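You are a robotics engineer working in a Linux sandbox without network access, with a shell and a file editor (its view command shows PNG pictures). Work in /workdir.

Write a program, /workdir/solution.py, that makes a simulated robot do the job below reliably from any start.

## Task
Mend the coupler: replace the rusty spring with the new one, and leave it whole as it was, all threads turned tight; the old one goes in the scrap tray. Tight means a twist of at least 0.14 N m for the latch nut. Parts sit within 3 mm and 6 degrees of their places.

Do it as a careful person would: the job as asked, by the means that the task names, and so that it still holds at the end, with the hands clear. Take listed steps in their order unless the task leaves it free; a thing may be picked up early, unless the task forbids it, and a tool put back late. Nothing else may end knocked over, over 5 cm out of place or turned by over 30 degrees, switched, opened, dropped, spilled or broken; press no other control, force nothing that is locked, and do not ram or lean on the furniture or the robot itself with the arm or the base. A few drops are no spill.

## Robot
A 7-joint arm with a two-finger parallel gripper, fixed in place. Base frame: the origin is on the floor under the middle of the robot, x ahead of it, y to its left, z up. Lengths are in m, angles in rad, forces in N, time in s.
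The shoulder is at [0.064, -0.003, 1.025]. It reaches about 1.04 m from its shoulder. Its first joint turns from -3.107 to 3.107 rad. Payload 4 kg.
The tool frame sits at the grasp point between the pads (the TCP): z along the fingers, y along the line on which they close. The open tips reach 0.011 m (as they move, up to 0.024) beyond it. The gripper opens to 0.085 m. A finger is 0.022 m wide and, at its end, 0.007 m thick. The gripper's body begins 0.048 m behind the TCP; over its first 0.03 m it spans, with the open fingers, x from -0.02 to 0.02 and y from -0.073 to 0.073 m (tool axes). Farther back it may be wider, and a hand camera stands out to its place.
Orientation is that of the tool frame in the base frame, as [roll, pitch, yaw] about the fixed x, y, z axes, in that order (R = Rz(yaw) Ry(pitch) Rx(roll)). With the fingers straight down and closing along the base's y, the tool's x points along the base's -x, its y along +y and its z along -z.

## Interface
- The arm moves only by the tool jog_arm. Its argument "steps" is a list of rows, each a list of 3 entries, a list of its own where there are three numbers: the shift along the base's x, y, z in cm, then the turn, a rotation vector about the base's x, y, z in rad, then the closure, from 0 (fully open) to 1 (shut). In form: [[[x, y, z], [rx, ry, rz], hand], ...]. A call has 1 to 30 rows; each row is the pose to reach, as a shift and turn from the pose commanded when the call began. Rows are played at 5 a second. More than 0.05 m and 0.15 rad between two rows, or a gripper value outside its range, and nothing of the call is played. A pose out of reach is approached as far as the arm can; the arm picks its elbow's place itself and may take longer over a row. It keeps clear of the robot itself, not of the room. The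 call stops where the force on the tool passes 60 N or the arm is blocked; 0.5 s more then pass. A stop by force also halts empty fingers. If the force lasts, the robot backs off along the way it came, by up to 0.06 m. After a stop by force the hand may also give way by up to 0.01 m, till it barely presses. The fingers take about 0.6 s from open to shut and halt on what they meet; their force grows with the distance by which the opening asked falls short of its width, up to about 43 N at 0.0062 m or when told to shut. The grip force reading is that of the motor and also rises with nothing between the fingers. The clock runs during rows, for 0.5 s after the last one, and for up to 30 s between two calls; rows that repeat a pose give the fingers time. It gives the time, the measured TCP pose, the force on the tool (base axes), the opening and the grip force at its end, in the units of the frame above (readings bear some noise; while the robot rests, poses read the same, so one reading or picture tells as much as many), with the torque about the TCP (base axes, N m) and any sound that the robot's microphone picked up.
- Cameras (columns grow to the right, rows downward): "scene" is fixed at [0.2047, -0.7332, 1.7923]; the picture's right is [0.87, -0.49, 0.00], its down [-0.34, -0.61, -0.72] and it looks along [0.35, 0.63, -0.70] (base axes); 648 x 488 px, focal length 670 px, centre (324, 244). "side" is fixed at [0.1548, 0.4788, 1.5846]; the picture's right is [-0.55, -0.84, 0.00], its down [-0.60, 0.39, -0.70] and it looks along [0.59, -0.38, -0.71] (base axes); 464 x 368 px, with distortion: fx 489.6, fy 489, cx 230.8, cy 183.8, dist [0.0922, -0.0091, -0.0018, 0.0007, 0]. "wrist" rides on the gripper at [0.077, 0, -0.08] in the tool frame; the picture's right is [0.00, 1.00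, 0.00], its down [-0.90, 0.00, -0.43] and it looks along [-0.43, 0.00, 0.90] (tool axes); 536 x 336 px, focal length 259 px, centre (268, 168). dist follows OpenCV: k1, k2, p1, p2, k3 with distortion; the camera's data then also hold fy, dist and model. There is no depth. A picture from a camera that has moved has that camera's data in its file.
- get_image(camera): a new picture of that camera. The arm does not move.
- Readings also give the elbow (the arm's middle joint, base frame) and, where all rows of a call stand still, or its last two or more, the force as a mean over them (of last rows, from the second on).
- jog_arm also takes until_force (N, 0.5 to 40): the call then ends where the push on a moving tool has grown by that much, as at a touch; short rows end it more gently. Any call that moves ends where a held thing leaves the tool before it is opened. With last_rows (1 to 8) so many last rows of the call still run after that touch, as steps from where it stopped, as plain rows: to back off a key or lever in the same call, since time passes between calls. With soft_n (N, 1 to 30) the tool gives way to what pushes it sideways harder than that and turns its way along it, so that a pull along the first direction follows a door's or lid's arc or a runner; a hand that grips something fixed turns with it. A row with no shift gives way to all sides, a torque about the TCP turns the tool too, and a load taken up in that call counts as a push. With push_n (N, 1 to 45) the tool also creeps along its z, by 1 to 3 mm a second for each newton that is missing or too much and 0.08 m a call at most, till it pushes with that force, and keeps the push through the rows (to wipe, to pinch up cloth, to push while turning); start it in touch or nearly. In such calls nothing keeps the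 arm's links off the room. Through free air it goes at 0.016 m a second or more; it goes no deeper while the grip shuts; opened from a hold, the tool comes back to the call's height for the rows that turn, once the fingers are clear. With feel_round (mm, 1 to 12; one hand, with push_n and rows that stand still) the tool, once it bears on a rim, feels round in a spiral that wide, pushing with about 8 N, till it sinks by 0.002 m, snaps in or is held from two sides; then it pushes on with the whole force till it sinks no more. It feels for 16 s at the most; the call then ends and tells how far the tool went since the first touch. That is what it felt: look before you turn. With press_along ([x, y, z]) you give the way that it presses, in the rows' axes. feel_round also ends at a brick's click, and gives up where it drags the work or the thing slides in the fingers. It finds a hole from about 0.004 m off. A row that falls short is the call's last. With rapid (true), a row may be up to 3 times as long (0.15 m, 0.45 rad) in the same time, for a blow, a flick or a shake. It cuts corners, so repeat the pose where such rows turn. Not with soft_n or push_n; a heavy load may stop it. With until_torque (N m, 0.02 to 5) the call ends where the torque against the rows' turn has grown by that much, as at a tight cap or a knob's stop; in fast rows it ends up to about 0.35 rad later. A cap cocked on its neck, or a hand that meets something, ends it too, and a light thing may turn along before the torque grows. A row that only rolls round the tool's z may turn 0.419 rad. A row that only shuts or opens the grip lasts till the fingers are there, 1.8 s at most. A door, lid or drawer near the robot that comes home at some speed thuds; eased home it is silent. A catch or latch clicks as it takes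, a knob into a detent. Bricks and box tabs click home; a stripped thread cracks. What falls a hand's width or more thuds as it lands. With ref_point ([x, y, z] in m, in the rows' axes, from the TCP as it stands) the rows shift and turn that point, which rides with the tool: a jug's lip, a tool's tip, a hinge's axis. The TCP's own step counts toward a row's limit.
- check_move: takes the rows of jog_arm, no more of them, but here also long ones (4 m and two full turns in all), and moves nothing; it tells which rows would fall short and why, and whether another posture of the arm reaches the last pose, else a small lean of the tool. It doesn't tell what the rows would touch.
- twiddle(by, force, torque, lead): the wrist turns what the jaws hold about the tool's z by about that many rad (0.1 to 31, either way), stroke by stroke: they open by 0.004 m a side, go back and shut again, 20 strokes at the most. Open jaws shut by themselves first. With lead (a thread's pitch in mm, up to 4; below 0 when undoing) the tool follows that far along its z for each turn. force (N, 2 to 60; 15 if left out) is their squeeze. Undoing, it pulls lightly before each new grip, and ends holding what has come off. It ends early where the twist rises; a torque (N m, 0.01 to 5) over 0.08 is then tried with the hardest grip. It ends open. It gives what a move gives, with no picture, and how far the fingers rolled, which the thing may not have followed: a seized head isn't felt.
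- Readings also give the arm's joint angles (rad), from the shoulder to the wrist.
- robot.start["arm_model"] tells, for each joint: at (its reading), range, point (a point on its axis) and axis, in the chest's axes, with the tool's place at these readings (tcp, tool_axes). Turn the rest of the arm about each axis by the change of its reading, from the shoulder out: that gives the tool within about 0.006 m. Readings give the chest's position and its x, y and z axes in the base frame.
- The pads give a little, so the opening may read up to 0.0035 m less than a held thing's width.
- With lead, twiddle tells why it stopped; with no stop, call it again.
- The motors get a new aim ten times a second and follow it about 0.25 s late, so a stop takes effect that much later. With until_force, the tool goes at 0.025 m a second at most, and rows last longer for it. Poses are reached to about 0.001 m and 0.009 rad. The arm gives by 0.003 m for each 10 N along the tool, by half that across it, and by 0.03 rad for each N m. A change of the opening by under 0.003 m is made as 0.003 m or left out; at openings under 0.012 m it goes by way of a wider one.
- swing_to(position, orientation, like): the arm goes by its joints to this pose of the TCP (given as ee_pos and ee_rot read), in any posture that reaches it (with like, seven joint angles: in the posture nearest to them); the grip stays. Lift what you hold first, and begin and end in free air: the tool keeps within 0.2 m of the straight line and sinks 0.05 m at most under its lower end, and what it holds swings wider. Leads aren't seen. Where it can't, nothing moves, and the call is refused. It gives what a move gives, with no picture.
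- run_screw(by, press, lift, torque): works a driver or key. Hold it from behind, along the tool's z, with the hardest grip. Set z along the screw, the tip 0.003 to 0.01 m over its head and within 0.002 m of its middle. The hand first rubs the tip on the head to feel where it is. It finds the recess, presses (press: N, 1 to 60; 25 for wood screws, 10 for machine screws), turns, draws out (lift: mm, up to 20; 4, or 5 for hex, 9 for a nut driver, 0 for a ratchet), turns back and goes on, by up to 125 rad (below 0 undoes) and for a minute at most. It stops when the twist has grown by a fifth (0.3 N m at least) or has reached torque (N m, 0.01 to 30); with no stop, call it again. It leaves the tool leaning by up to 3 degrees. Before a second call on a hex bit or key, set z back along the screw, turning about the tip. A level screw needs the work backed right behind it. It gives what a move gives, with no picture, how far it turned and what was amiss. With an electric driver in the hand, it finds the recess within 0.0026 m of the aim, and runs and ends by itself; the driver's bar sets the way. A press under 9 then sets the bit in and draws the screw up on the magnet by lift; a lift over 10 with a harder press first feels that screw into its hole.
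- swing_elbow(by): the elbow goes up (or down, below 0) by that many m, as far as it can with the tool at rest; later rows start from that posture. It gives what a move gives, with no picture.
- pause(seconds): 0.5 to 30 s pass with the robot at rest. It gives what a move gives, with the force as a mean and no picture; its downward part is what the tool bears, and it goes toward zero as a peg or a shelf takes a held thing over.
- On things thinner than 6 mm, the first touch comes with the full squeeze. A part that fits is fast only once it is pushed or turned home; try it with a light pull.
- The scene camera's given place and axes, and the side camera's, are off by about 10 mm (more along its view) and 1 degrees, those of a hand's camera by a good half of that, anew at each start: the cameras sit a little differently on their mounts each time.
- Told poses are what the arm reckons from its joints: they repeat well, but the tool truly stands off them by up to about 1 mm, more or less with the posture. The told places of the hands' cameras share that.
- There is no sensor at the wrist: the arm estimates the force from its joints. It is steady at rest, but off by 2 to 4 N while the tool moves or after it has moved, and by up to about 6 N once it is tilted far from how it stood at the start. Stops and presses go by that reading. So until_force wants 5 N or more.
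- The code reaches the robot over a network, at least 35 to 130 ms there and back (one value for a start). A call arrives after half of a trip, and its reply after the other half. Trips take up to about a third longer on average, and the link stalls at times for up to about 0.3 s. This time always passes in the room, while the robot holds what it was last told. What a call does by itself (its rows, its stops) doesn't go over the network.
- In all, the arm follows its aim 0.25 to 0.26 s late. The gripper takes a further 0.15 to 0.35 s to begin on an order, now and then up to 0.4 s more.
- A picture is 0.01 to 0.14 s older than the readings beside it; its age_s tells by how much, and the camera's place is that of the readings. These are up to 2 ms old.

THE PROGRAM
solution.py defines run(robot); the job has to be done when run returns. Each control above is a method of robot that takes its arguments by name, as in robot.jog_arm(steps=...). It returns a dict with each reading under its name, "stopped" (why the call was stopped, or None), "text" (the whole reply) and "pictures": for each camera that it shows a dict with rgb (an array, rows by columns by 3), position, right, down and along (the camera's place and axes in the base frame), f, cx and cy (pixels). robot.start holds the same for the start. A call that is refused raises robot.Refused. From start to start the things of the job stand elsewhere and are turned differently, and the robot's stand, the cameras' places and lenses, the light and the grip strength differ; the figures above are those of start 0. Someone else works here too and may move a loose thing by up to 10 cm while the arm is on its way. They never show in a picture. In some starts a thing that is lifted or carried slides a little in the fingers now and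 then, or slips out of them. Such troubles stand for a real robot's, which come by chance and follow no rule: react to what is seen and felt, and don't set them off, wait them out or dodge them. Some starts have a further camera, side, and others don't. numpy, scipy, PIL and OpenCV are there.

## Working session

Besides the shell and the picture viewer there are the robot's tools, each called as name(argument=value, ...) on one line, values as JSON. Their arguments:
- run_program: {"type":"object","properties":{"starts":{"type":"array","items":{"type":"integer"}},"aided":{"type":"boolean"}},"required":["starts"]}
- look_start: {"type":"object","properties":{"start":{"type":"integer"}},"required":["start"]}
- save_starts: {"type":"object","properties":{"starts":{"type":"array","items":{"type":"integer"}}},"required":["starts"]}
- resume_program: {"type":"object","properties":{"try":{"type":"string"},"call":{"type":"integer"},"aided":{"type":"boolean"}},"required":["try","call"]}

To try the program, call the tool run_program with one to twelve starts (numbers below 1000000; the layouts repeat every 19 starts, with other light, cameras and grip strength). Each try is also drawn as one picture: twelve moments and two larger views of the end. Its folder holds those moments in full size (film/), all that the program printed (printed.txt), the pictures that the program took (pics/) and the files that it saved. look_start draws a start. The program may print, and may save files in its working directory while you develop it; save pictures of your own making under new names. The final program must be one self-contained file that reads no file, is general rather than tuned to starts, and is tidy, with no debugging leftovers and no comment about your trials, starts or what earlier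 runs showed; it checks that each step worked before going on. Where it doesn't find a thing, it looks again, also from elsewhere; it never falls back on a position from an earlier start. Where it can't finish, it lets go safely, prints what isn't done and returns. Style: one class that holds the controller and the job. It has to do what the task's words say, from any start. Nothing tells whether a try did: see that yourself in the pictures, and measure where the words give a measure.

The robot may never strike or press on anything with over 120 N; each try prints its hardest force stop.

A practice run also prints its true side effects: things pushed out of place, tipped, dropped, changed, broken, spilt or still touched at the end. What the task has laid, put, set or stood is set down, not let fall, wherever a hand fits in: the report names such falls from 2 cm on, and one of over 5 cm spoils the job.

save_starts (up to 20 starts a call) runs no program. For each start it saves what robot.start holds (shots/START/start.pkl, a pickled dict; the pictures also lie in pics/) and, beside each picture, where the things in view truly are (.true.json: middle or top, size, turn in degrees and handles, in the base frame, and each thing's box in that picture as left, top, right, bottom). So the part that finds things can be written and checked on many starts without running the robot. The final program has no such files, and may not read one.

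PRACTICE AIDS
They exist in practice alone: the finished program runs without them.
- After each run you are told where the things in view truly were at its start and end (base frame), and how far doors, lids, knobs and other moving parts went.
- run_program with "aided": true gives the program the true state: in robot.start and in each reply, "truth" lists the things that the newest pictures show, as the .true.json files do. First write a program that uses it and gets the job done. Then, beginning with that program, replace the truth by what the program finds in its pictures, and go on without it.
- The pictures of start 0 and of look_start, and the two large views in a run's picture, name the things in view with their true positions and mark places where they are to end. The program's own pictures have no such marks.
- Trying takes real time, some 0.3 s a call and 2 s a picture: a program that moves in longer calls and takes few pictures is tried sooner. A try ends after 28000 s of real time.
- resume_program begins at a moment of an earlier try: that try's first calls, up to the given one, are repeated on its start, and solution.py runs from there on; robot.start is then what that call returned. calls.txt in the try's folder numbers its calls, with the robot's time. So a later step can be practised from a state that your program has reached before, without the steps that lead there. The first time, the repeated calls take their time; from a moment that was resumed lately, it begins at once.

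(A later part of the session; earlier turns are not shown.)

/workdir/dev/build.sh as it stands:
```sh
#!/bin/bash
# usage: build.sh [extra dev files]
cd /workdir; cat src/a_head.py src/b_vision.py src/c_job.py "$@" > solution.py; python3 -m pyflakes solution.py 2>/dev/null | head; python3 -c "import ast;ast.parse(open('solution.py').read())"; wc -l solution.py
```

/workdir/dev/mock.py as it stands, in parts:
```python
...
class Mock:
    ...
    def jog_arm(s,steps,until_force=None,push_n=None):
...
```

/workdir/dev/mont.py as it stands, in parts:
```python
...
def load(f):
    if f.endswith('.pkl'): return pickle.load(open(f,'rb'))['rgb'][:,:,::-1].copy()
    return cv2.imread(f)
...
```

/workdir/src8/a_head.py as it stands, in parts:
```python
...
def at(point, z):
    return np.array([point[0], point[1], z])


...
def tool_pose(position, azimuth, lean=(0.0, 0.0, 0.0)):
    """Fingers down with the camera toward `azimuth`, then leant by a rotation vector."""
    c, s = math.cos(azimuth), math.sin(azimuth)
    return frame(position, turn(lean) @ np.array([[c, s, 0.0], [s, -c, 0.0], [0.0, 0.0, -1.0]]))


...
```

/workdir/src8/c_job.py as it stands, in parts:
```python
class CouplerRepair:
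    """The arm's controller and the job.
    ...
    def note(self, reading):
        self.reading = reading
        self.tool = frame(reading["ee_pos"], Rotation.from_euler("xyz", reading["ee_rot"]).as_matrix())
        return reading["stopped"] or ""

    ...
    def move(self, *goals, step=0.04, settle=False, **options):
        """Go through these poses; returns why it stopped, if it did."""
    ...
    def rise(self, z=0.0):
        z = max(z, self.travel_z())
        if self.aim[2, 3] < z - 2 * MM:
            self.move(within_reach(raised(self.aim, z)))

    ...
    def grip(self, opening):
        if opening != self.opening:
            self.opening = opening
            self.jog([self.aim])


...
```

run_program(starts=[201,202,203,204])

```text
start 201: the program ran to its end; ended at 623 s after 137 calls; force stops 0; side effects: none; picture: runs/036_start201/film.png
truly, at the start (base frame, m): ball coupler middle [0.659, -0.038, 0.798], turned 74.0 degrees; new spring middle [0.585, -0.283, 0.761], turned 98.0 degrees; ball clamp middle [0.651, -0.067, 0.83], turned 74.0 degrees; latch washer middle [0.654, -0.058, 0.837], turned 74.0 degrees; latch nut middle [0.654, -0.058, 0.846], turned 74.0 degrees; rusty spring middle [0.654, -0.058, 0.807], turned 74.0 degrees; scrap top [0.677, 0.222, 0.744], turned 99.0 degrees; blue test lead middle [0.496, -0.45, 0.742]; coupler leaflet middle [0.391, -0.051, 0.873], turned 88.0 degrees; yellow test lead middle [0.496, -0.505, 0.742]; white test lead middle [0.496, -0.56, 0.742]; blue bullet plug middle [0.623, -0.434, 0.746], turned -90.0 degrees; latch parts tray middle [0.632, -0.297, 0.746], turned 98.0 degrees; blue bullet plug middle [0.623, -0.466, 0.746], turned -90.0 degrees; yellow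 bullet plug middle [0.623, -0.489, 0.746], turned -90.0 degrees
truly, at the end (base frame, m): ball coupler middle [0.659, -0.038, 0.798], turned 74.0 degrees; new spring middle [0.653, -0.057, 0.807], turned 98.0 degrees; ball clamp middle [0.651, -0.066, 0.83], turned 74.0 degrees; latch washer middle [0.654, -0.057, 0.837], turned 74.0 degrees; latch nut middle [0.654, -0.058, 0.846], turned -88.0 degrees; rusty spring middle [0.677, 0.222, 0.761], turned 74.0 degrees; scrap top [0.677, 0.222, 0.744], turned 99.0 degrees; coupler leaflet middle [0.391, -0.051, 0.873], turned 88.0 degrees; latch parts tray middle [0.632, -0.297, 0.746], turned 98.0 degrees; scrap tray middle [0.677, 0.222, 0.754], turned 99.0 degrees; leg eye middle [0.93, 0.08, 0.752], turned 85.0 degrees; blue bullet plug middle [0.623, -0.434, 0.746], turned -90.0 degrees
The coupler is mended and the rusty spring is in the scrap tray.

start 202: the program ran to its end; ended at 878 s after 250 calls; force stops 0; side effects: none; picture: runs/036_start202/film.png
truly, at the start (base frame, m): ball coupler middle [0.422, -0.533, 0.798], turned 29.0 degrees; new spring middle [0.197, -0.657, 0.761], turned 45.0 degrees; ball clamp middle [0.396, -0.547, 0.83], turned 29.0 degrees; latch washer middle [0.404, -0.542, 0.837], turned 29.0 degrees; latch nut middle [0.404, -0.542, 0.846], turned 29.0 degrees; rusty spring middle [0.404, -0.542, 0.807], turned 29.0 degrees; scrap top [0.582, -0.339, 0.744], turned 41.0 degrees; coupler leaflet middle [0.203, -0.374, 0.873], turned 46.0 degrees; scrap tray middle [0.582, -0.339, 0.754], turned 41.0 degrees; brown test lead middle [0.574, -0.128, 0.742]; brown bullet plug middle [0.652, -0.229, 0.746], turned -135.0 degrees
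truly, at the end (base frame, m): ball coupler middle [0.422, -0.533, 0.798], turned 29.0 degrees; new spring middle [0.404, -0.542, 0.807], turned 44.0 degrees; ball clamp middle [0.396, -0.547, 0.83], turned 30.0 degrees; latch washer middle [0.405, -0.542, 0.837], turned 30.0 degrees; latch nut middle [0.404, -0.542, 0.846], turned -13.0 degrees; rusty spring middle [0.581, -0.338, 0.761], turned 31.0 degrees; scrap top [0.582, -0.339, 0.744], turned 41.0 degrees; coupler leaflet middle [0.203, -0.375, 0.873], turned 46.0 degrees; latch parts tray middle [0.215, -0.703, 0.746], turned 45.0 degrees; scrap tray middle [0.582, -0.339, 0.754], turned 41.0 degrees; leg eye middle [0.679, -0.636, 0.752], turned 40.0 degrees
Trying again, since the nut slipped out of the fingers.
Trying again, since the arm was held up (out of reach).
The coupler is mended and the rusty spring is in the scrap tray.

start 203: the program ran to its end; ended at 623 s after 134 calls; force stops 0; side effects: none; picture: runs/036_start203/film.png
truly, at the start (base frame, m): ball coupler middle [0.638, 0.255, 0.798], turned 91.0 degrees; new spring middle [0.603, 0.031, 0.761], turned 83.0 degrees; ball clamp middle [0.639, 0.226, 0.83], turned 91.0 degrees; latch washer middle [0.638, 0.235, 0.837], turned 91.0 degrees; latch nut middle [0.638, 0.235, 0.846], turned 91.0 degrees; rusty spring middle [0.638, 0.235, 0.807], turned 91.0 degrees; scrap top [0.618, 0.526, 0.744], turned 79.0 degrees; coupler leaflet middle [0.393, 0.275, 0.873], turned 92.0 degrees; tow bar swivel fork middle [-0.019, 0.788, 0.985], turned to -0.0 degrees (shut 0.0, open 90.0)
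truly, at the end (base frame, m): ball coupler middle [0.638, 0.255, 0.798], turned 91.0 degrees; new spring middle [0.638, 0.236, 0.807], turned 85.0 degrees; ball clamp middle [0.639, 0.226, 0.83], turned 92.0 degrees; latch washer middle [0.638, 0.235, 0.837], turned 92.0 degrees; latch nut middle [0.638, 0.235, 0.846], turned -74.0 degrees; rusty spring middle [0.583, 0.514, 0.761], turned 91.0 degrees; scrap top [0.618, 0.526, 0.744], turned 79.0 degrees; coupler leaflet middle [0.393, 0.275, 0.873], turned 92.0 degrees; latch parts tray middle [0.645, 0.006, 0.746], turned 83.0 degrees; scrap tray middle [0.618, 0.526, 0.754], turned 79.0 degrees; leg eye middle [0.93, 0.38, 0.752], turned 85.0 degrees; blue bullet plug middle [0.623, -0.134, 0.746], turned -90.0 degrees
truly, parts that move: tow bar swivel fork turns from 0 (shut) to 90 (open) degrees: -0 at the start, -0 to -0 on the way, -0 at the end
The coupler is mended and the rusty spring is in the scrap tray.

start 204: the program ran to its end; ended at 610 s after 134 calls; force stops 0; side effects: none; picture: runs/036_start204/film.png
truly, at the start (base frame, m): ball coupler middle [0.667, 0.051, 0.798], turned 67.0 degrees; new spring middle [0.589, -0.173, 0.761], turned 89.0 degrees; ball clamp middle [0.655, 0.024, 0.83], turned 67.0 degrees; latch washer middle [0.659, 0.032, 0.837], turned 67.0 degrees; latch nut middle [0.659, 0.032, 0.846], turned 67.0 degrees; rusty spring middle [0.659, 0.032, 0.807], turned 67.0 degrees; scrap top [0.668, 0.32, 0.744], turned 90.0 degrees; blue test lead middle [0.496, -0.35, 0.742]; yellow test lead middle [0.496, -0.405, 0.742]; white test lead middle [0.496, -0.46, 0.742]; blue bullet plug middle [0.623, -0.334, 0.746], turned -90.0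 degrees; blue bullet plug middle [0.623, -0.366, 0.746], turned -90.0 degrees; coupler leaflet middle [0.388, 0.068, 0.873], turned 90.0 degrees; yellow bullet plug middle [0.623, -0.389, 0.746], turned -90.0 degrees; latch parts tray middle [0.634, -0.194, 0.746], turned 89.0 degrees; yellow bullet plug middle [0.623, -0.421, 0.746], turned -90.0 degrees
truly, at the end (base frame, m): ball coupler middle [0.667, 0.051, 0.798], turned 67.0 degrees; new spring middle [0.659, 0.033, 0.807], turned 89.0 degrees; ball clamp middle [0.656, 0.024, 0.83], turned 66.0 degrees; latch washer middle [0.66, 0.033, 0.837], turned 66.0 degrees; latch nut middle [0.659, 0.032, 0.846], turned -98.0 degrees; rusty spring middle [0.667, 0.318, 0.761], turned 67.0 degrees; scrap top [0.668, 0.32, 0.744], turned 90.0 degrees; coupler leaflet middle [0.388, 0.068, 0.873], turned 90.0 degrees; latch parts tray middle [0.634, -0.194, 0.746], turned 89.0 degrees; scrap tray middle [0.668, 0.32, 0.754], turned 90.0 degrees; leg eye middle [0.93, 0.18, 0.752], turned 85.0 degrees; blue bullet plug middle [0.623, -0.334, 0.746], turned -90.0 degrees
The coupler is mended and the rusty spring is in the scrap tray.
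```

```bash
cd /workdir; cmp solution.py dev/final_036.py && echo same; ls runs/036_start202; head -c 1500 runs/036_start202/calls.txt; wc runs/036_start202/calls.txt
```

```text
same
calls.txt
film
film.png
pics
printed.txt
solution.py
1 1.2 s jog_arm
2 8.7 s swing_to
3 8.7 s get_image
4 10.9 s jog_arm
5 10.9 s get_image
6 12.8 s jog_arm
7 12.8 s get_image
8 16.8 s jog_arm
9 16.8 s get_image
10 19.6 s jog_arm
11 19.6 s get_image
12 23.0 s jog_arm
13 24.8 s jog_arm
14 25.6 s jog_arm
15 27.5 s jog_arm
16 28.2 s jog_arm
17 33.0 s jog_arm
18 34.4 s jog_arm
19 34.4 s get_image
20 35.6 s jog_arm
21 37.5 s jog_arm
22 107.9 s twiddle
23 108.6 s jog_arm
24 178.9 s twiddle
25 179.7 s jog_arm
26 247.0 s twiddle
27 249.1 s jog_arm
28 250.3 s jog_arm
29 251.0 s jog_arm
30 252.4 s jog_arm
31 253.7 s jog_arm
32 254.7 s jog_arm
33 255.4 s jog_arm
34 256.6 s jog_arm
35 257.3 s jog_arm
36 260.1 s jog_arm
37 261.5 s jog_arm
38 261.6 s get_image
39 262.9 s jog_arm
40 264.7 s jog_arm
41 292.1 s twiddle
42 292.9 s jog_arm
43 293.7 s jog_arm
44 294.6 s jog_arm
45 298.5 s jog_arm
46 300.2 s jog_arm
47 302.4 s jog_arm
48 303.5 s jog_arm
49 304.9 s jog_arm
50 306.1 s jog_arm
51 308.2 s jog_arm
52 310.9 s jog_arm
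53 313.6 s jog_arm
54 315.9 s jog_arm
55 317.1 s jog_arm
56 322.6 s jog_arm
57 324.4 s jog_arm
58 326.5 s jog_arm
59 327.7 s jog_arm
60 329.0 s jog_arm
61 330.6 s jog_arm
62 332.4 s jog_arm
63 335.5 s jog_arm
64 336.7 s jog_arm
65 340.7 s jog_arm
66 341.6 s jog_arm
67 343.8 s jog_arm
68 343.9 s get_image
69 345.5 s jog_arm
70 347.2 s jog_arm
71 349.4 s jog_arm
72 350.6 s jog_arm
73 351.8 s jog_arm
74 352.7 s jog_arm
75 352.8 s get_image
76 356.7 s jog_arm
77 356.8 s get_image
78 358.5 s jog_arm
79 358.6 s get_image
80 361.1  250 1000 4951 runs/036_start202/calls.txt
```

View /workdir/runs/036_start202/film.png

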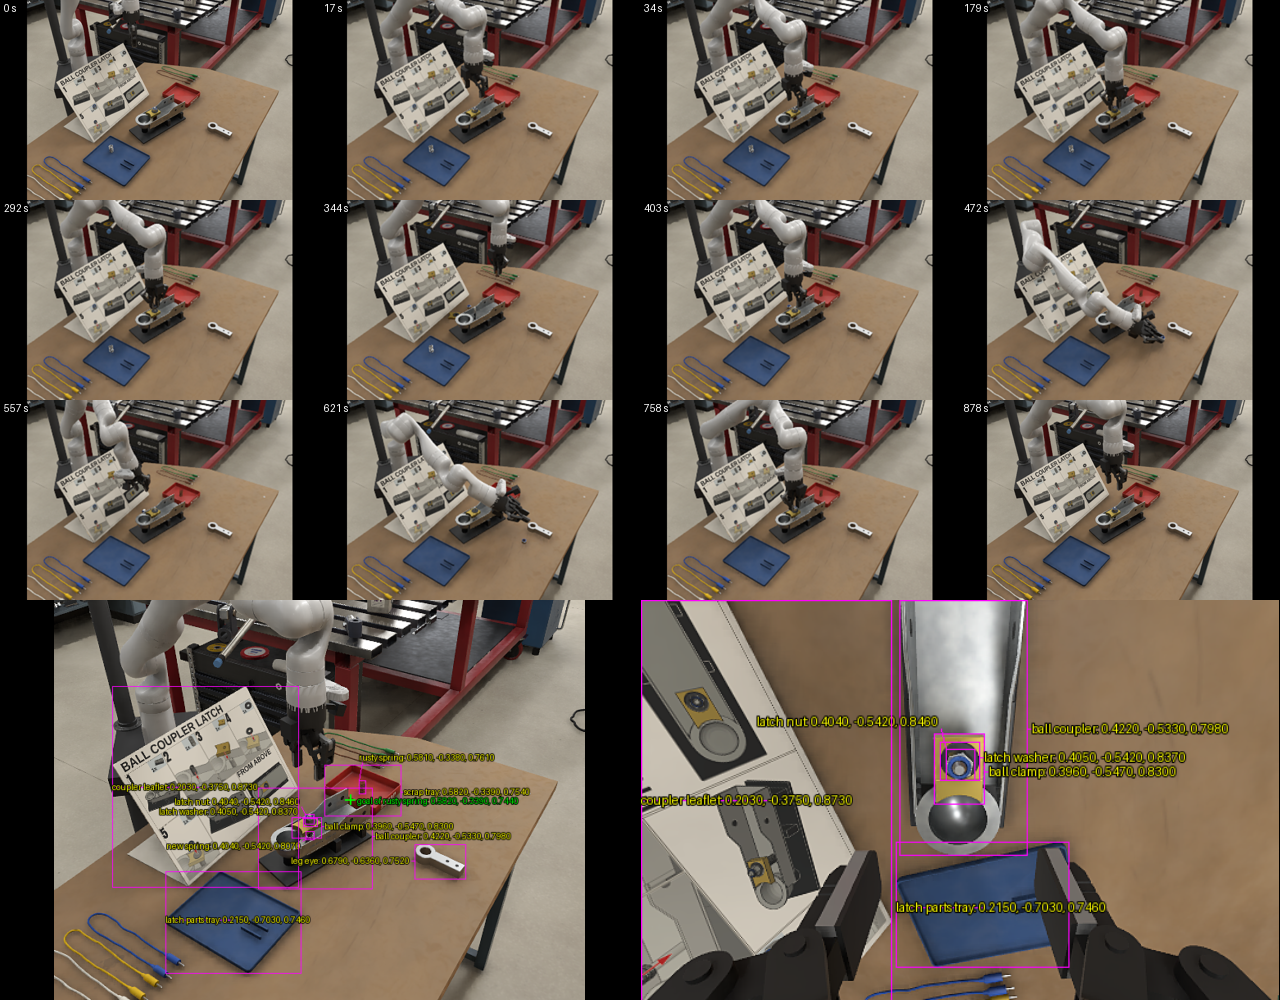

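```bash
cd /workdir && awk '$2>420 && $2<720 {printf "%s:%s%s ", $1, $2, ($4=="jog_arm"?"":" "$4)}' runs/036_start202/calls.txt; echo; ls runs/036_start202/pics | grep json | tr '\n' ' '; ls runs/036_start202/film; python3 - <<'EOF'
import json,glob,numpy as np
for f in sorted(glob.glob('/workdir/runs/036_start202/pics/*wrist.json')):
    d=json.load(open(f)); 
    if 'true' in f: continue
    print(f[-14:-11], np.round(d['position'],3), np.round(d['along'],2), {k:v for k,v in d.items() if k in('time_s',)})
EOF
```

```text
116:420.6 117:422.2 118:423.4 119:425.0 120:426.3 121:426.4 get_image 122:428.2 123:428.2 get_image 124:432.6 125:432.7 get_image 126:436.5 127:436.6 get_image 128:441.1 129:445.3 130:445.4 get_image 131:446.7 132:448.4 133:449.6 134:458.9 135:461.3 136:463.0 137:465.8 138:470.4 139:472.2 140:474.9 141:479.9 142:481.7 143:484.4 144:489.4 145:491.2 146:493.9 147:495.9 148:497.0 149:498.9 150:500.7 151:504.1 152:505.2 153:505.3 get_image 154:507.3 155:507.4 get_image 156:510.6 157:510.6 get_image 158:512.5 159:512.5 get_image 160:515.5 161:519.5 162:519.6 get_image 163:525.2 164:527.7 165:529.5 166:530.6 167:537.2 168:538.7 169:540.6 170:542.5 171:543.7 172:545.0 173:546.8 174:546.9 get_image 175:551.9 176:556.9 177:559.3 178:559.4 get_image 179:564.6 180:568.2 181:570.1 182:571.3 183:576.2 184:578.0 185:580.0 186:581.2 187:583.3 188:585.1 189:585.1 get_image 190:589.2 191:594.2 192:596.5 193:596.6 get_image 194:598.2 195:599.9 196:601.1 197:611.5 198:614.2 199:616.0 200:618.2 201:619.2 202:620.7 203:623.7 204:623.7 get_image 205:628.5 206:633.0 207:633.1 get_image 208:636.8 209:638.3 210:639.6 211:645.0 212:646.7 213:648.9 214:650.8 215:652.2 216:654.0 217:654.0 get_image 218:659.9 219:661.4 220:661.4 get_image 221:662.9 222:662.9 get_image 223:666.3 224:666.4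 get_image 225:674.3 226:674.3 get_image 227:676.3 228:678.0 229:679.4 230:682.8 231:682.8 get_image 232:683.7 233:685.2 234:686.3 235:687.5 236:688.2 237:689.2 238:690.8 239:690.8 get_image 240:692.2 241:693.1 
000_scene.json 000_side.json 000_wrist.json 004_scene.json 006_wrist.json 008_wrist.json 011_wrist.json 013_wrist.json 024_wrist.json 047_wrist.json 081_wrist.json 088_wrist.json 090_wrist.json 092_wrist.json 096_wrist.json 108_wrist.json 111_wrist.json 124_wrist.json 126_wrist.json 129_wrist.json 138_wrist.json 140_wrist.json 142_wrist.json 144_wrist.json 147_wrist.json 173_wrist.json 175_wrist.json 177_wrist.json 179_wrist.json 182_wrist.json 195_wrist.json 200_wrist.json 211_wrist.json 216_wrist.json 228_wrist.json 231_wrist.json 242_wrist.json 245_wrist.json 247_wrist.json 249_wrist.json 251_wrist.json 256_wrist.json 265_wrist.json 278_wrist.json 00_0s.png
01_17s.png
02_34s.png
03_179s.png
04_292s.png
05_344s.png
06_403s.png
07_472s.png
08_557s.png
09_621s.png
10_758s.png
11_878s.png
000 [ 0.276 -0.294  1.144] [ 0.43  0.   -0.9 ] {}
006 [ 0.414 -0.514  1.196] [-0.01  0.   -1.  ] {}
008 [ 0.337 -0.436  1.196] [ 0.  0. -1.] {}
011 [ 0.471 -0.505  1.031] [-0.37 -0.21 -0.9 ] {}
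013 [ 0.47  -0.501  0.966] [-0.37 -0.22 -0.9 ] {}
024 [ 0.47  -0.5    0.978] [-0.37 -0.22 -0.9 ] {}
047 [ 0.47  -0.501  0.978] [-0.37 -0.22 -0.9 ] {}
081 [ 0.622 -0.304  0.995] [-0.37 -0.22 -0.9 ] {}
088 [ 0.63  -0.308  0.977] [-0.37 -0.22 -0.9 ] {}
090 [ 0.247 -0.638  0.977] [-0.37 -0.21 -0.9 ] {}
092 [ 0.245 -0.625  0.977] [-0.37 -0.22 -0.9 ] {}
096 [ 0.263 -0.614  0.896] [-0.37 -0.22 -0.9 ] {}
108 [ 0.377 -0.424  0.977] [-0.37 -0.22 -0.9 ] {}
111 [ 0.402 -0.467  0.87 ] [-0.42  0.09 -0.9 ] {}
124 [ 0.47  -0.499  0.977] [-0.37 -0.22 -0.9 ] {}
126 [ 0.448 -0.367  0.977] [-0.37 -0.22 -0.9 ] {}
129 [ 0.464 -0.353  0.872] [-0.37 -0.22 -0.9 ] {}
138 [ 0.469 -0.501  0.977] [-0.37 -0.22 -0.9 ] {}
140 [ 0.449 -0.376  0.977] [-0.37 -0.22 -0.9 ] {}
142 [ 0.533 -0.367  0.977] [-0.37 -0.22 -0.9 ] {}
144 [ 0.533 -0.369  0.977] [-0.37 -0.22 -0.9 ] {}
147 [ 0.456 -0.294  0.838] [ 0.2  -0.73 -0.65] {}
173 [ 0.47  -0.501  0.978] [-0.37 -0.22 -0.9 ] {}
175 [ 0.603 -0.634  0.968] [-0.1  -0.61 -0.79] {}
177 [ 0.584 -0.672  0.962] [-0.07 -0.68 -0.72] {}
179 [ 0.583 -0.673  0.962] [-0.08 -0.68 -0.73] {}
182 [ 0.499 -0.64   0.816] [ 0.44 -0.73 -0.53] {}
195 [ 0.413 -0.399  0.977] [-0.37 -0.22 -0.9 ] {}
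200 [ 0.275 -0.482  0.839] [ 0.66  0.38 -0.65] {}
211 [ 0.457 -0.367  0.976] [-0.37 -0.22 -0.9 ] {}
216 [ 0.315 -0.448  0.838] [ 0.66  0.38 -0.65] {}
228 [ 0.62  -0.621  0.97 ] [-0.09 -0.6  -0.79] {}
231 [ 0.605 -0.699  0.899] [ 0.01 -0.01 -1.  ] {}
242 [ 0.496 -0.334  0.976] [-0.37 -0.22 -0.9 ] {}
245 [ 0.516 -0.322  0.871] [-0.37 -0.22 -0.9 ] {}
247 [ 0.498 -0.332  0.978] [-0.37 -0.22 -0.9 ] {}
249 [ 0.42  -0.34   0.976] [-0.37 -0.22 -0.9 ] {}
251 [ 0.439 -0.404  0.872] [-0.37  0.21 -0.9 ] {}
256 [ 0.47  -0.501  0.978] [-0.37 -0.22 -0.9 ] {}
265 [ 0.47  -0.501  0.978] [-0.37 -0.21 -0.9 ] {}
278 [ 0.47  -0.5    0.977] [-0.37 -0.22 -0.9 ] {}
```

run_program(starts=[205,206,207,208,209,210,211,212])

```text
start 205: the program ran to its end; ended at 580 s after 123 calls; force stops 0; side effects: none; picture: runs/037_start205/film.png
truly, at the start (base frame, m): ball coupler middle [0.417, -0.57, 0.798], turned 48.0 degrees; new spring middle [0.217, -0.684, 0.761], turned 36.0 degrees; ball clamp middle [0.398, -0.592, 0.83], turned 48.0 degrees; latch washer middle [0.404, -0.585, 0.837], turned 48.0 degrees; latch nut middle [0.404, -0.585, 0.846], turned 48.0 degrees; rusty spring middle [0.404, -0.585, 0.807], turned 48.0 degrees; scrap top [0.624, -0.375, 0.744], turned 51.0 degrees; coupler leaflet middle [0.251, -0.378, 0.873], turned 45.0 degrees
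truly, at the end (base frame, m): ball coupler middle [0.417, -0.57, 0.798], turned 48.0 degrees; new spring middle [0.404, -0.584, 0.807], turned 36.0 degrees; ball clamp middle [0.398, -0.592, 0.83], turned 48.0 degrees; latch washer middle [0.404, -0.585, 0.837], turned 48.0 degrees; latch nut middle [0.404, -0.585, 0.846], turned 2.0 degrees; rusty spring middle [0.623, -0.378, 0.761], turned 49.0 degrees; scrap top [0.624, -0.375, 0.744], turned 51.0 degrees; coupler leaflet middle [0.251, -0.378, 0.873], turned 45.0 degrees; latch parts tray middle [0.227, -0.732, 0.746], turned 36.0 degrees; scrap tray middle [0.624, -0.375, 0.754], turned 51.0 degrees; leg eye middle [0.715, -0.672, 0.752], turned 40.0 degrees; blue bullet plug middle [0.134, -0.818, 0.746], turned -135.0 degrees
The coupler is mended and the rusty spring is in the scrap tray.

start 206: the program ran to its end; ended at 593 s after 125 calls; force stops 0; side effects: none; picture: runs/037_start206/film.png
truly, at the start (base frame, m): ball coupler middle [0.677, 0.046, 0.798], turned 71.0 degrees; new spring middle [0.605, -0.18, 0.761], turned 90.0 degrees; ball clamp middle [0.667, 0.018, 0.83], turned 71.0 degrees; latch washer middle [0.67, 0.027, 0.837], turned 71.0 degrees; latch nut middle [0.67, 0.027, 0.846], turned 71.0 degrees; rusty spring middle [0.67, 0.027, 0.807], turned 71.0 degrees; scrap top [0.669, 0.32, 0.744], turned 95.0 degrees; coupler leaflet middle [0.398, 0.055, 0.873], turned 87.0 degrees; blue test lead middle [0.496, -0.35, 0.742]
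truly, at the end (base frame, m): ball coupler middle [0.677, 0.046, 0.798], turned 71.0 degrees; new spring middle [0.671, 0.027, 0.807], turned 90.0 degrees; ball clamp middle [0.667, 0.018, 0.83], turned 70.0 degrees; latch washer middle [0.67, 0.027, 0.837], turned 70.0 degrees; latch nut middle [0.67, 0.027, 0.846], turned 26.0 degrees; rusty spring middle [0.669, 0.317, 0.761], turned 71.0 degrees; scrap top [0.669, 0.32, 0.744], turned 95.0 degrees; coupler leaflet middle [0.398, 0.055, 0.873], turned 87.0 degrees; latch parts tray middle [0.65, -0.2, 0.746], turned 90.0 degrees; scrap tray middle [0.669, 0.32, 0.754], turned 95.0 degrees; leg eye middle [0.93, 0.18, 0.752], turned 85.0 degrees; blue bullet plug middle [0.623, -0.334, 0.746], turned -90.0 degrees
The coupler is mended and the rusty spring is in the scrap tray.

start 207: the program ran to its end; ended at 633 s after 136 calls; force stops 0; side effects: none; picture: runs/037_start207/film.png
truly, at the start (base frame, m): ball coupler middle [0.648, 0.151, 0.798], turned 78.0 degrees; new spring middle [0.584, -0.09, 0.761], turned 93.0 degrees; ball clamp middle [0.642, 0.122, 0.83], turned 78.0 degrees; latch washer middle [0.644, 0.132, 0.837], turned 78.0 degrees; latch nut middle [0.644, 0.132, 0.846], turned 78.0 degrees; rusty spring middle [0.644, 0.132, 0.807], turned 78.0 degrees; scrap top [0.629, 0.428, 0.744], turned 103.0 degrees; coupler leaflet middle [0.385, 0.159, 0.873], turned 91.0 degrees; scrap tray middle [0.629, 0.428, 0.754], turned 103.0 degrees; brown test lead middle [0.496, 0.565, 0.742]; brown bullet plug middle [0.623, 0.549, 0.746], turned -90.0 degrees; green test lead middle [0.496, 0.62, 0.742]; brown bullet plug middle [0.623, 0.581, 0.746], turned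 -90.0 degrees
truly, at the end (base frame, m): ball coupler middle [0.648, 0.151, 0.798], turned 78.0 degrees; new spring middle [0.644, 0.133, 0.807], turned 94.0 degrees; ball clamp middle [0.642, 0.123, 0.83], turned 78.0 degrees; latch washer middle [0.644, 0.132, 0.837], turned 78.0 degrees; latch nut middle [0.644, 0.132, 0.846], turned -87.0 degrees; rusty spring middle [0.63, 0.427, 0.761], turned 78.0 degrees; scrap top [0.629, 0.428, 0.744], turned 103.0 degrees; coupler leaflet middle [0.385, 0.159, 0.873], turned 91.0 degrees; latch parts tray middle [0.63, -0.107, 0.746], turned 93.0 degrees; scrap tray middle [0.629, 0.428, 0.754], turned 103.0 degrees; leg eye middle [0.93, 0.28, 0.752], turned 85.0 degrees; blue bullet plug middle [0.623, -0.234, 0.746], turned -90.0 degrees
The coupler is mended and the rusty spring is in the scrap tray.

start 208: the program ran to its end; ended at 622 s after 135 calls; force stops 0; side effects: none; picture: runs/037_start208/film.png
truly, at the start (base frame, m): ball coupler middle [0.675, 0.273, 0.798], turned 106.0 degrees; new spring middle [0.599, 0.017, 0.761], turned 98.0 degrees; ball clamp middle [0.683, 0.245, 0.83], turned 106.0 degrees; latch washer middle [0.681, 0.254, 0.837], turned 106.0 degrees; latch nut middle [0.681, 0.254, 0.846], turned 106.0 degrees; rusty spring middle [0.681, 0.254, 0.807], turned 106.0 degrees; scrap top [0.652, 0.52, 0.744], turned 83.0 degrees; blue test lead middle [0.496, -0.15, 0.742]; yellow test lead middle [0.496, -0.205, 0.742]; white test lead middle [0.496, -0.26, 0.742]; blue bullet plug middle [0.623, -0.134, 0.746], turned -90.0 degrees; blue bullet plug middle [0.623, -0.166, 0.746], turned -90.0 degrees; yellow bullet plug middle [0.623, -0.189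, 0.746], turned -90.0 degrees; yellow bullet plug middle [0.623, -0.221, 0.746], turned -90.0 degrees; white bullet plug middle [0.623, -0.244, 0.746], turned -90.0 degrees; white bullet plug middle [0.623, -0.276, 0.746], turned -90.0 degrees
truly, at the end (base frame, m): ball coupler middle [0.675, 0.273, 0.798], turned 106.0 degrees; new spring middle [0.681, 0.254, 0.807], turned 99.0 degrees; ball clamp middle [0.683, 0.246, 0.83], turned 105.0 degrees; latch washer middle [0.681, 0.254, 0.837], turned 105.0 degrees; latch nut middle [0.681, 0.254, 0.846], turned -119.0 degrees; rusty spring middle [0.62, 0.508, 0.761], turned 106.0 degrees; scrap top [0.652, 0.52, 0.744], turned 83.0 degrees; coupler leaflet middle [0.404, 0.276, 0.873], turned 87.0 degrees; latch parts tray middle [0.647, 0.003, 0.746], turned 98.0 degrees; scrap tray middle [0.652, 0.52, 0.754], turned 83.0 degrees; leg eye middle [0.93, 0.38, 0.752], turned 85.0 degrees
The coupler is mended and the rusty spring is in the scrap tray.

start 209: the program ran to its end; ended at 796 s after 250 calls; force stops 0; side effects: none; picture: runs/037_start209/film.png
truly, at the start (base frame, m): ball coupler middle [0.675, 0.103, 0.798], turned -103.0 degrees; new spring middle [0.754, 0.336, 0.761], turned -93.0 degrees; ball clamp middle [0.682, 0.131, 0.83], turned -103.0 degrees; latch washer middle [0.68, 0.122, 0.837], turned -103.0 degrees; latch nut middle [0.68, 0.122, 0.846], turned -103.0 degrees; rusty spring middle [0.68, 0.122, 0.807], turned -103.0 degrees; scrap top [0.696, -0.165, 0.744], turned -88.0 degrees; leg eye middle [0.42, -0.03, 0.752], turned -95.0 degrees
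truly, at the end (base frame, m): ball coupler middle [0.675, 0.102, 0.798], turned -103.0 degrees; new spring middle [0.68, 0.121, 0.807], turned 166.0 degrees; ball clamp middle [0.682, 0.131, 0.83], turned -104.0 degrees; latch washer middle [0.68, 0.122, 0.837], turned -26.0 degrees; latch nut middle [0.68, 0.122, 0.846], turned -88.0 degrees; rusty spring middle [0.697, -0.164, 0.761], turned -103.0 degrees; scrap top [0.696, -0.165, 0.744], turned -88.0 degrees; coupler leaflet middle [0.954, 0.1, 0.873], turned -89.0 degrees; latch parts tray middle [0.71, 0.358, 0.746], turned -93.0 degrees; scrap tray middle [0.696, -0.165, 0.754], turned -88.0 degrees; leg eye middle [0.42, -0.03, 0.752], turned -95.0 degrees; blue bullet plug middle [0.727, 0.484, 0.746], turned 90.0 degrees
Trying again, since the clamp slipped out of the fingers.
Trying again, since the new spring slipped out of the fingers.
The coupler is mended and the rusty spring is in the scrap tray.

start 210: the program ran to its end; ended at 587 s after 125 calls; force stops 0; side effects: none; picture: runs/037_start210/film.png
truly, at the start (base frame, m): ball coupler middle [0.463, -0.444, 0.798], turned 40.0 degrees; new spring middle [0.258, -0.568, 0.761], turned 43.0 degrees; ball clamp middle [0.44, -0.463, 0.83], turned 40.0 degrees; latch washer middle [0.448, -0.457, 0.837], turned 40.0 degrees; latch nut middle [0.448, -0.457, 0.846], turned 40.0 degrees; rusty spring middle [0.448, -0.457, 0.807], turned 40.0 degrees; scrap top [0.674, -0.282, 0.744], turned 53.0 degrees; coupler leaflet middle [0.275, -0.281, 0.873], turned 47.0 degrees
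truly, at the end (base frame, m): ball coupler middle [0.463, -0.444, 0.798], turned 40.0 degrees; new spring middle [0.448, -0.456, 0.807], turned 42.0 degrees; ball clamp middle [0.441, -0.462, 0.83], turned 40.0 degrees; latch washer middle [0.448, -0.456, 0.837], turned 40.0 degrees; latch nut middle [0.448, -0.456, 0.846], turned -5.0 degrees; rusty spring middle [0.673, -0.283, 0.761], turned 41.0 degrees; scrap top [0.674, -0.282, 0.744], turned 53.0 degrees; coupler leaflet middle [0.275, -0.281, 0.873], turned 47.0 degrees; latch parts tray middle [0.274, -0.614, 0.746], turned 43.0 degrees; scrap tray middle [0.674, -0.282, 0.754], turned 53.0 degrees; leg eye middle [0.75, -0.566, 0.752], turned 40.0 degrees; blue bullet plug middle [0.169, -0.712, 0.746], turned -135.0 degrees
The coupler is mended and the rusty spring is in the scrap tray.

start 211: the program ran to its end; ended at 581 s after 124 calls; force stops 0; side effects: none; picture: runs/037_start211/film.png
truly, at the start (base frame, m): ball coupler middle [0.644, 0.268, 0.798], turned 82.0 degrees; new spring middle [0.595, 0.006, 0.761], turned 98.0 degrees; ball clamp middle [0.64, 0.238, 0.83], turned 82.0 degrees; latch washer middle [0.642, 0.248, 0.837], turned 82.0 degrees; latch nut middle [0.642, 0.248, 0.846], turned 82.0 degrees; rusty spring middle [0.642, 0.248, 0.807], turned 82.0 degrees; scrap top [0.659, 0.529, 0.744], turned 80.0 degrees; coupler leaflet middle [0.386, 0.254, 0.873], turned 90.0 degrees
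truly, at the end (base frame, m): ball coupler middle [0.644, 0.268, 0.798], turned 82.0 degrees; new spring middle [0.641, 0.249, 0.807], turned 98.0 degrees; ball clamp middle [0.64, 0.239, 0.83], turned 81.0 degrees; latch washer middle [0.641, 0.248, 0.837], turned 81.0 degrees; latch nut middle [0.642, 0.248, 0.846], turned 42.0 degrees; rusty spring middle [0.628, 0.519, 0.761], turned 81.0 degrees; scrap top [0.659, 0.529, 0.744], turned 80.0 degrees; coupler leaflet middle [0.386, 0.254, 0.873], turned 90.0 degrees; latch parts tray middle [0.642, -0.008, 0.746], turned 98.0 degrees; scrap tray middle [0.659, 0.529, 0.754], turned 80.0 degrees; leg eye middle [0.93, 0.38, 0.752], turned 85.0 degrees
The coupler is mended and the rusty spring is in the scrap tray.

start 212: the program ran to its end; ended at 591 s after 123 calls; force stops 0; side effects: none; picture: runs/037_start212/film.png
truly, at the start (base frame, m): ball coupler middle [0.451, 0.527, 0.798], turned 140.0 degrees; new spring middle [0.598, 0.324, 0.761], turned 140.0 degrees; ball clamp middle [0.474, 0.508, 0.83], turned 140.0 degrees; latch washer middle [0.466, 0.514, 0.837], turned 140.0 degrees; latch nut middle [0.466, 0.514, 0.846], turned 140.0 degrees; rusty spring middle [0.466, 0.514, 0.807], turned 140.0 degrees; scrap top [0.258, 0.724, 0.744], turned 134.0 degrees; coupler leaflet middle [0.306, 0.353, 0.873], turned 134.0 degrees
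truly, at the end (base frame, m): ball coupler middle [0.451, 0.527, 0.798], turned 140.0 degrees; new spring middle [0.467, 0.514, 0.807], turned 140.0 degrees; ball clamp middle [0.474, 0.508, 0.83], turned 139.0 degrees; latch washer middle [0.466, 0.514, 0.837], turned 139.0 degrees; latch nut middle [0.466, 0.514, 0.846], turned 96.0 degrees; rusty spring middle [0.248, 0.687, 0.761], turned 140.0 degrees; scrap top [0.258, 0.724, 0.744], turned 134.0 degrees; coupler leaflet middle [0.306, 0.353, 0.873], turned 134.0 degrees; latch parts tray middle [0.642, 0.346, 0.746], turned 140.0 degrees; scrap tray middle [0.258, 0.724, 0.754], turned 134.0 degrees; leg eye middle [0.566, 0.821, 0.752], turned 130.0 degrees; blue bullet plug middle [0.712, 0.24, 0.746], turned -45.0 degrees
The coupler is mended and the rusty spring is in the scrap tray.
```

```bash
cd /workdir; python3 - <<'EOF'
import glob, cv2, numpy as np
ims=[]
for r in sorted(glob.glob('runs/03[67]_start*')):
    f=sorted(glob.glob(r+'/pics/*wrist.png'))[-1]; im=cv2.imread(f); im=im[20:300,128:408].copy()
    cv2.putText(im,r[-3:],(4,18),0,.6,(0,255,255),2); ims.append(im)
cv2.imwrite('v/a.png',np.vstack([np.hstack(ims[k:k+4]) for k in (0,4,8)]))
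EOF
grep -h "turn_nut<fasten" runs/*/log.txt | grep -i torque | tail -5 | cut -c1-260; grep -l "torque" dev/*.py
```

```text
 711.4 turn_nut<fasten_nut [ 624.2 -105.3  868. ] az -61 lean 1 F [0.3, 1.3, 1.8] w 29.0/0.1N q 0.2 -0.2 1.1 -0.7 4.712 the twist at the wrist rose to the torque asked fo
 620.7 turn_nut<fasten_nut [ 376.5 -527.2  868.3] az -88 lean 0 F [0.9, 0.6, -0.7] w 29.3/0.2N q 0.3 -0.2 1.2 -0.4 4.276 the twist at the wrist rose to the torque asked fo
 730.3 turn_nut<fasten_nut [638.  235.2 868. ] az -65 lean 1 F [2.3, 0.0, -0.7] w 29.2/0.0N q 0.3 -0.2 1.2 -1.4 5.603 the twist at the wrist rose to the torque asked fo
 613.5 turn_nut<fasten_nut [658.9  32.1 868.9] az -85 lean 1 F [1.6, -1.1, -0.1] w 29.1/0.0N q 0.3 -0.3 1.2 -1.4 5.603 the twist at the wrist rose to the torque asked fo
 565.7 turn_nut<fasten_nut [ 649.1 -272.5  867.5] az -31 lean 1 F [-2.3, 0.1, 0.2] w 29.1/0.0N q 0.1 -0.1 1.3 -0.1 7.4 the twist at the wrist rose to the torque asked fo
dev/e6.py
dev/final_031.py
dev/final_035.py
dev/final_036.py
dev/mock.py
```

View /workdir/v/a.png

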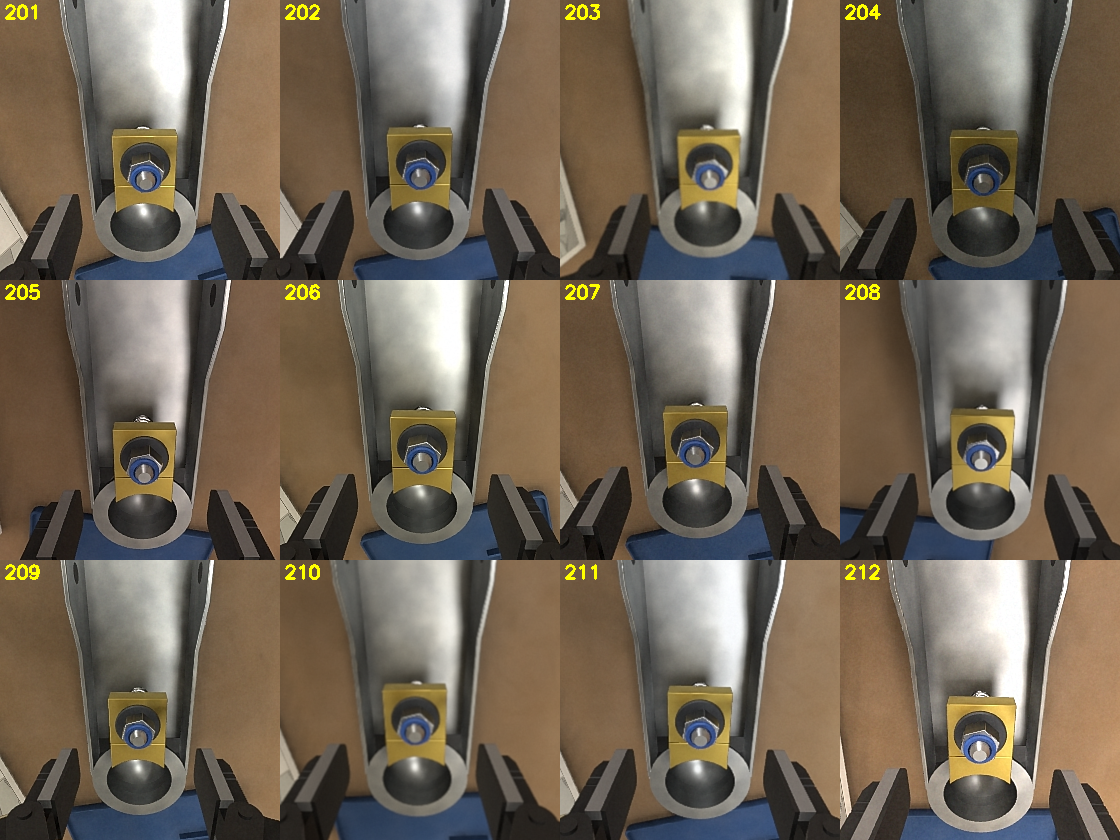

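```bash
cd /workdir && cat dev/e6.py; tail -8 runs/037_start212/calls.txt; tail -8 runs/037_start209/calls.txt; grep -n -i "twiddle" runs/037_start212/calls.txt; cat runs/037_start209/printed.txt
```

```text
def run(robot):
    d = Dev(robot)
    S = np.array([0.6536, -0.0579]); a = math.radians(74); R = down(a)
    ex = np.array([math.cos(a), math.sin(a)]); ey = np.array([ex[1], -ex[0]])
    at = lambda xy, z: np.array([xy[0], xy[1], z])
    def park(xy, z, wopen, tag, name):
        d.move(at(S, 0.91), step=0.008); d.move(at(S, 0.91), R)
        d.move(at(xy, 0.91), R); d.move(at(xy, z + 0.005), R)
        d.move(at(xy, z - 0.006), R, step=0.002, until_force=5); d.show(tag + ' down')
        d.grip(wopen); d.move(at(xy, 0.91), R); d.tr(name)
    def fetch(xy, z, wopen, tag, name):
        d.move(at(xy, 0.91), R, width=wopen); d.move(at(xy, z + 0.04), R, hold=1); d.snap(tag + '_pre'); d.move(at(xy, z), R, step=0.02); d.grip(0); d.show(tag + ' gripped')
        d.move(at(xy, z + 0.04), R, hold=1); d.snap(tag + '_held'); d.move(at(xy, 0.91), R); d.move(at(S, 0.92), R, hold=1); d.snap(tag + '_over'); d.tr(name)
    def insert(ztop, zend, offs, tag, name):
        for o in offs:
            xy = S + ex * o[0] / 1000 + ey * o[1] / 1000
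            d.move(at(xy, ztop + 0.003), R)
            r = d.move(at(xy, ztop - 0.007), R, step=0.002, until_force=6); d.show(tag + ' try %s' % (o,)); log('      off', ((d.p[:2] - S) @ ex * 1000).round(1), ((d.p[:2] - S) @ ey * 1000).round(1), 'dz', ((d.p[2] - ztop) * 1000).round(1))
            d.snap(tag + '_try'); d.tr(name)
            if not r['stopped']: break
            d.move(at(d.cp, ztop + 0.003), R)
        d.move(at(d.cp, zend - 0.004), R, step=0.004, until_force=6); d.show(tag + ' home'); d.tr(name)
    d.hand = 1.0
    N = [0.55, 0.10]; C = [0.54, -0.03]
    park(N, 0.768, 0.032, 'nut', 'latch nut')
    d.move(at(S, 0.91), R, width=0.05); d.move(at(S, 0.8255 + 0.023), R, step=0.02); d.grip(0); d.show('gripped')
    park(C, 0.7645, 0.05, 'clamp', 'ball clamp'); d.tr('latch washer')
    d.move(at(S, 0.91), R, width=0.03); d.move(at(S, 0.808 + 0.0245), R, step=0.02); d.grip(0); d.show('gripped')
    park([0.66, 0.20], 0.7865, 0.035, 'rusty', 'rusty spring')
    fetch([0.585, -0.283], 0.7865, 0.034, 'spring', 'new spring')
    insert(0.857 + 0.0425, 0.79 + 0.0425, [(3.5, 0), (2.5, 0), (1.5, 0), (0, 0)], 'spring', 'new spring')
    d.grip(0.03); d.move(at(S, 0.91), R, hold=1); d.snap('spring_on'); d.tr('new spring')
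    fetch(C, 0.7645, 0.05, 'clamp', 'ball clamp')
    insert(0.857 + 0.0245, 0.824 + 0.0245, [(3, 0), (2, 0), (1.2, 0), (0, 0)], 'clamp', 'ball clamp')
    d.grip(0.05); d.move(at(S, 0.91), R, hold=1); d.snap('clamp_on'); d.tr('ball clamp'); d.tr('latch washer')
    fetch(N, 0.7675, 0.032, 'nut', 'latch nut')
    insert(0.857 + 0.0275, 0.845 + 0.0275, [(3, 0), (2, 0), (1.2, 0), (0, 0)], 'nut', 'latch nut')
    d.snap('nut_on')
    z = d.p[2]
    d.grip(0.028); d.move(at(S, z), R); d.snap('nut_free'); d.tr('latch nut')
    def roll(by, dz, hand, **kw):
        n = int(math.ceil(abs(by) / 0.41))
        r = d.note(robot.jog_arm(steps=[[[0, 0, dz * 100 * i / n], [0, 0, by * i / n], hand] for i in range(1, n + 1)], **kw))
        d.show('roll %.2f' % by); log('      ', d.last['ft_torque'], d.last['joint angles'], d.last['ee_rot'])
    roll(math.pi / 3, 0, 0.67)
    for k in range(4):
        d.grip(0.015); d.show('closed')
        roll(-4 * math.pi / 3, -0.001, d.hand, **({'until_torque': 0.3} if k % 2 else {}))
        d.grip(0.028); d.snap('stroke'); d.tr('latch nut')
        roll(4 * math.pi / 3, 0, d.hand)
    roll(-2 * math.pi / 3, 0, d.hand)
    for k in range(2):
        r = d.note(robot.twiddle(by=31, force=25, lead=1.5, torque=0.2)); d.show('tw'); log(r['text'].split('chest axes')[1]); d.snap('tw'); d.tr('latch nut')
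        if r['stopped']: break
    d.rebase(); d.hand = 0.6; d.move(at(S, 0.92), hold=1); d.snap('end')
116 471.8 s jog_arm
117 531.0 s twiddle
118 531.8 s jog_arm
119 583.5 s twiddle
120 588.1 s jog_arm
121 589.4 s jog_arm
122 589.5 s get_image
123 590.9 s jog_arm
243 665.0 s jog_arm
244 736.9 s twiddle
245 737.6 s jog_arm
246 790.6 s twiddle
247 793.0 s jog_arm
248 794.1 s jog_arm
249 794.2 s get_image
250 795.8 s jog_arm
22:22 117.4 s twiddle
24:24 188.9 s twiddle
26:26 256.1 s twiddle
115:115 471.1 s twiddle
117:117 531.0 s twiddle
119:119 583.5 s twiddle
Trying again, since the clamp slipped out of the fingers.
Trying again, since the new spring slipped out of the fingers.
The coupler is mended and the rusty spring is in the scrap tray.
```

```bash
cd /workdir && cat > dev/e10.py <<'EOF'


def run(robot):
    j = CouplerRepair(robot); j.opening = robot.start['gripper_width']
    xy = j.tool[:3, 3].copy()
    def nut():
        t = {x['name']: x for x in robot.get_image(camera='wrist').get('truth') or []}.get('latch nut')
        return t and (t['centre'], t['yaw'])
    j.grip(0.032)
    for az in (156, 126):
        j.move(tool_pose(at(xy, 0.90), math.radians(az)), settle=True)
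        j.move(tool_pose(at(xy, 0.868), math.radians(az)), step=0.005, settle=True)
        j.grip(0); print('az', az, 'width', j.reading['gripper_width'], nut())
        if j.reading['gripper_width'] < 0.0198: break
        j.grip(0.032)
    zero = robot.pause(seconds=1)['ft_torque'][2]; total = 0.0
    def twist(step):
        nonlocal total
        total += step
        robot.jog_arm(steps=[[[0, 0, 0], [0, 0, step], 1.0]] * 2)
        r = robot.pause(seconds=0.5); tz = r['ft_torque'][2] - zero
        print('turn %.3f torque %.3f' % (total, tz), nut()); return abs(tz)
    print('zero', zero)
    for _ in range(14):
        if twist(-0.015) > 0.22: break
    for _ in range(16): twist(0.025)
    j.opening = 0.0; j.note(robot.pause(seconds=0.5)); j.aim = j.tool; j.grip(0.032); j.rise(0.95)
EOF
dev/build.sh dev/e10.py
```

```text
1986 solution.py
```

resume_program(try="037_start212", call=123, aided=true)

```text
start 212: the program ran to its end; ended at 657 s after 87 calls; force stops 0; side effects: none; picture: runs/038_start212/film.png
truly, at the start (base frame, m): ball coupler middle [0.451, 0.527, 0.798], turned 140.0 degrees; new spring middle [0.598, 0.324, 0.761], turned 140.0 degrees; ball clamp middle [0.474, 0.508, 0.83], turned 140.0 degrees; latch washer middle [0.466, 0.514, 0.837], turned 140.0 degrees; latch nut middle [0.466, 0.514, 0.846], turned 140.0 degrees; rusty spring middle [0.466, 0.514, 0.807], turned 140.0 degrees; scrap top [0.258, 0.724, 0.744], turned 134.0 degrees; coupler leaflet middle [0.306, 0.353, 0.873], turned 134.0 degrees
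truly, at the end (base frame, m): ball coupler middle [0.451, 0.527, 0.798], turned 140.0 degrees; new spring middle [0.467, 0.514, 0.807], turned 142.0 degrees; ball clamp middle [0.474, 0.509, 0.83], turned 142.0 degrees; latch washer middle [0.466, 0.514, 0.837], turned 144.0 degrees; latch nut middle [0.466, 0.514, 0.846], turned 111.0 degrees; rusty spring middle [0.248, 0.687, 0.761], turned 140.0 degrees; scrap top [0.258, 0.724, 0.744], turned 134.0 degrees; coupler leaflet middle [0.306, 0.353, 0.873], turned 134.0 degrees; latch parts tray middle [0.642, 0.346, 0.746], turned 140.0 degrees; scrap tray middle [0.258, 0.724, 0.754], turned 134.0 degrees; leg eye middle [0.566, 0.821, 0.752], turned 130.0 degrees; blue bullet plug middle [0.712, 0.24, 0.746], turned -45.0 degrees; blue bullet plug middle [0.735, 0.217, 0.746], turned -45.0 degrees
az 156 width 0.0221 ([0.466, 0.514, 0.846], 96.0)
az 126 width 0.0189 ([0.466, 0.514, 0.846], 96.0)
zero 0.01
turn -0.015 torque 0.100 ([0.466, 0.514, 0.846], 96.0)
turn -0.030 torque 0.140 ([0.466, 0.514, 0.846], 95.0)
turn -0.045 torque 0.180 ([0.466, 0.514, 0.846], 95.0)
turn -0.060 torque 0.130 ([0.466, 0.514, 0.846], 95.0)
turn -0.075 torque 0.130 ([0.466, 0.514, 0.846], 94.0)
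turn -0.090 torque 0.220 ([0.466, 0.514, 0.846], 94.0)
turn -0.105 torque 0.140 ([0.466, 0.514, 0.846], 93.0)
turn -0.120 torque 0.230 ([0.466, 0.514, 0.846], 92.0)
turn -0.095 torque 0.080 ([0.466, 0.514, 0.846], 92.0)
turn -0.070 torque -0.080 ([0.466, 0.514, 0.846], 92.0)
turn -0.045 torque -0.050 ([0.466, 0.514, 0.846], 93.0)
turn -0.020 torque -0.120 ([0.466, 0.514, 0.846], 93.0)
turn 0.005 torque -0.160 ([0.466, 0.514, 0.846], 94.0)
turn 0.030 torque -0.180 ([0.466, 0.514, 0.846], 95.0)
turn 0.055 torque -0.170 ([0.466, 0.514, 0.846], 97.0)
turn 0.080 torque -0.160 ([0.466, 0.514, 0.846], 98.0)
turn 0.105 torque -0.170 ([0.466, 0.514, 0.846], 100.0)
turn 0.130 torque -0.200 ([0.466, 0.514, 0.846], 101.0)
turn 0.155 torque -0.190 ([0.466, 0.514, 0.846], 103.0)
turn 0.180 torque -0.170 ([0.466, 0.514, 0.846], 105.0)
turn 0.205 torque -0.150 ([0.466, 0.514, 0.846], 106.0)
turn 0.230 torque -0.140 ([0.466, 0.514, 0.846], 108.0)
turn 0.255 torque -0.120 ([0.466, 0.514, 0.846], 109.0)
turn 0.280 torque -0.070 ([0.466, 0.514, 0.846], 111.0)
```

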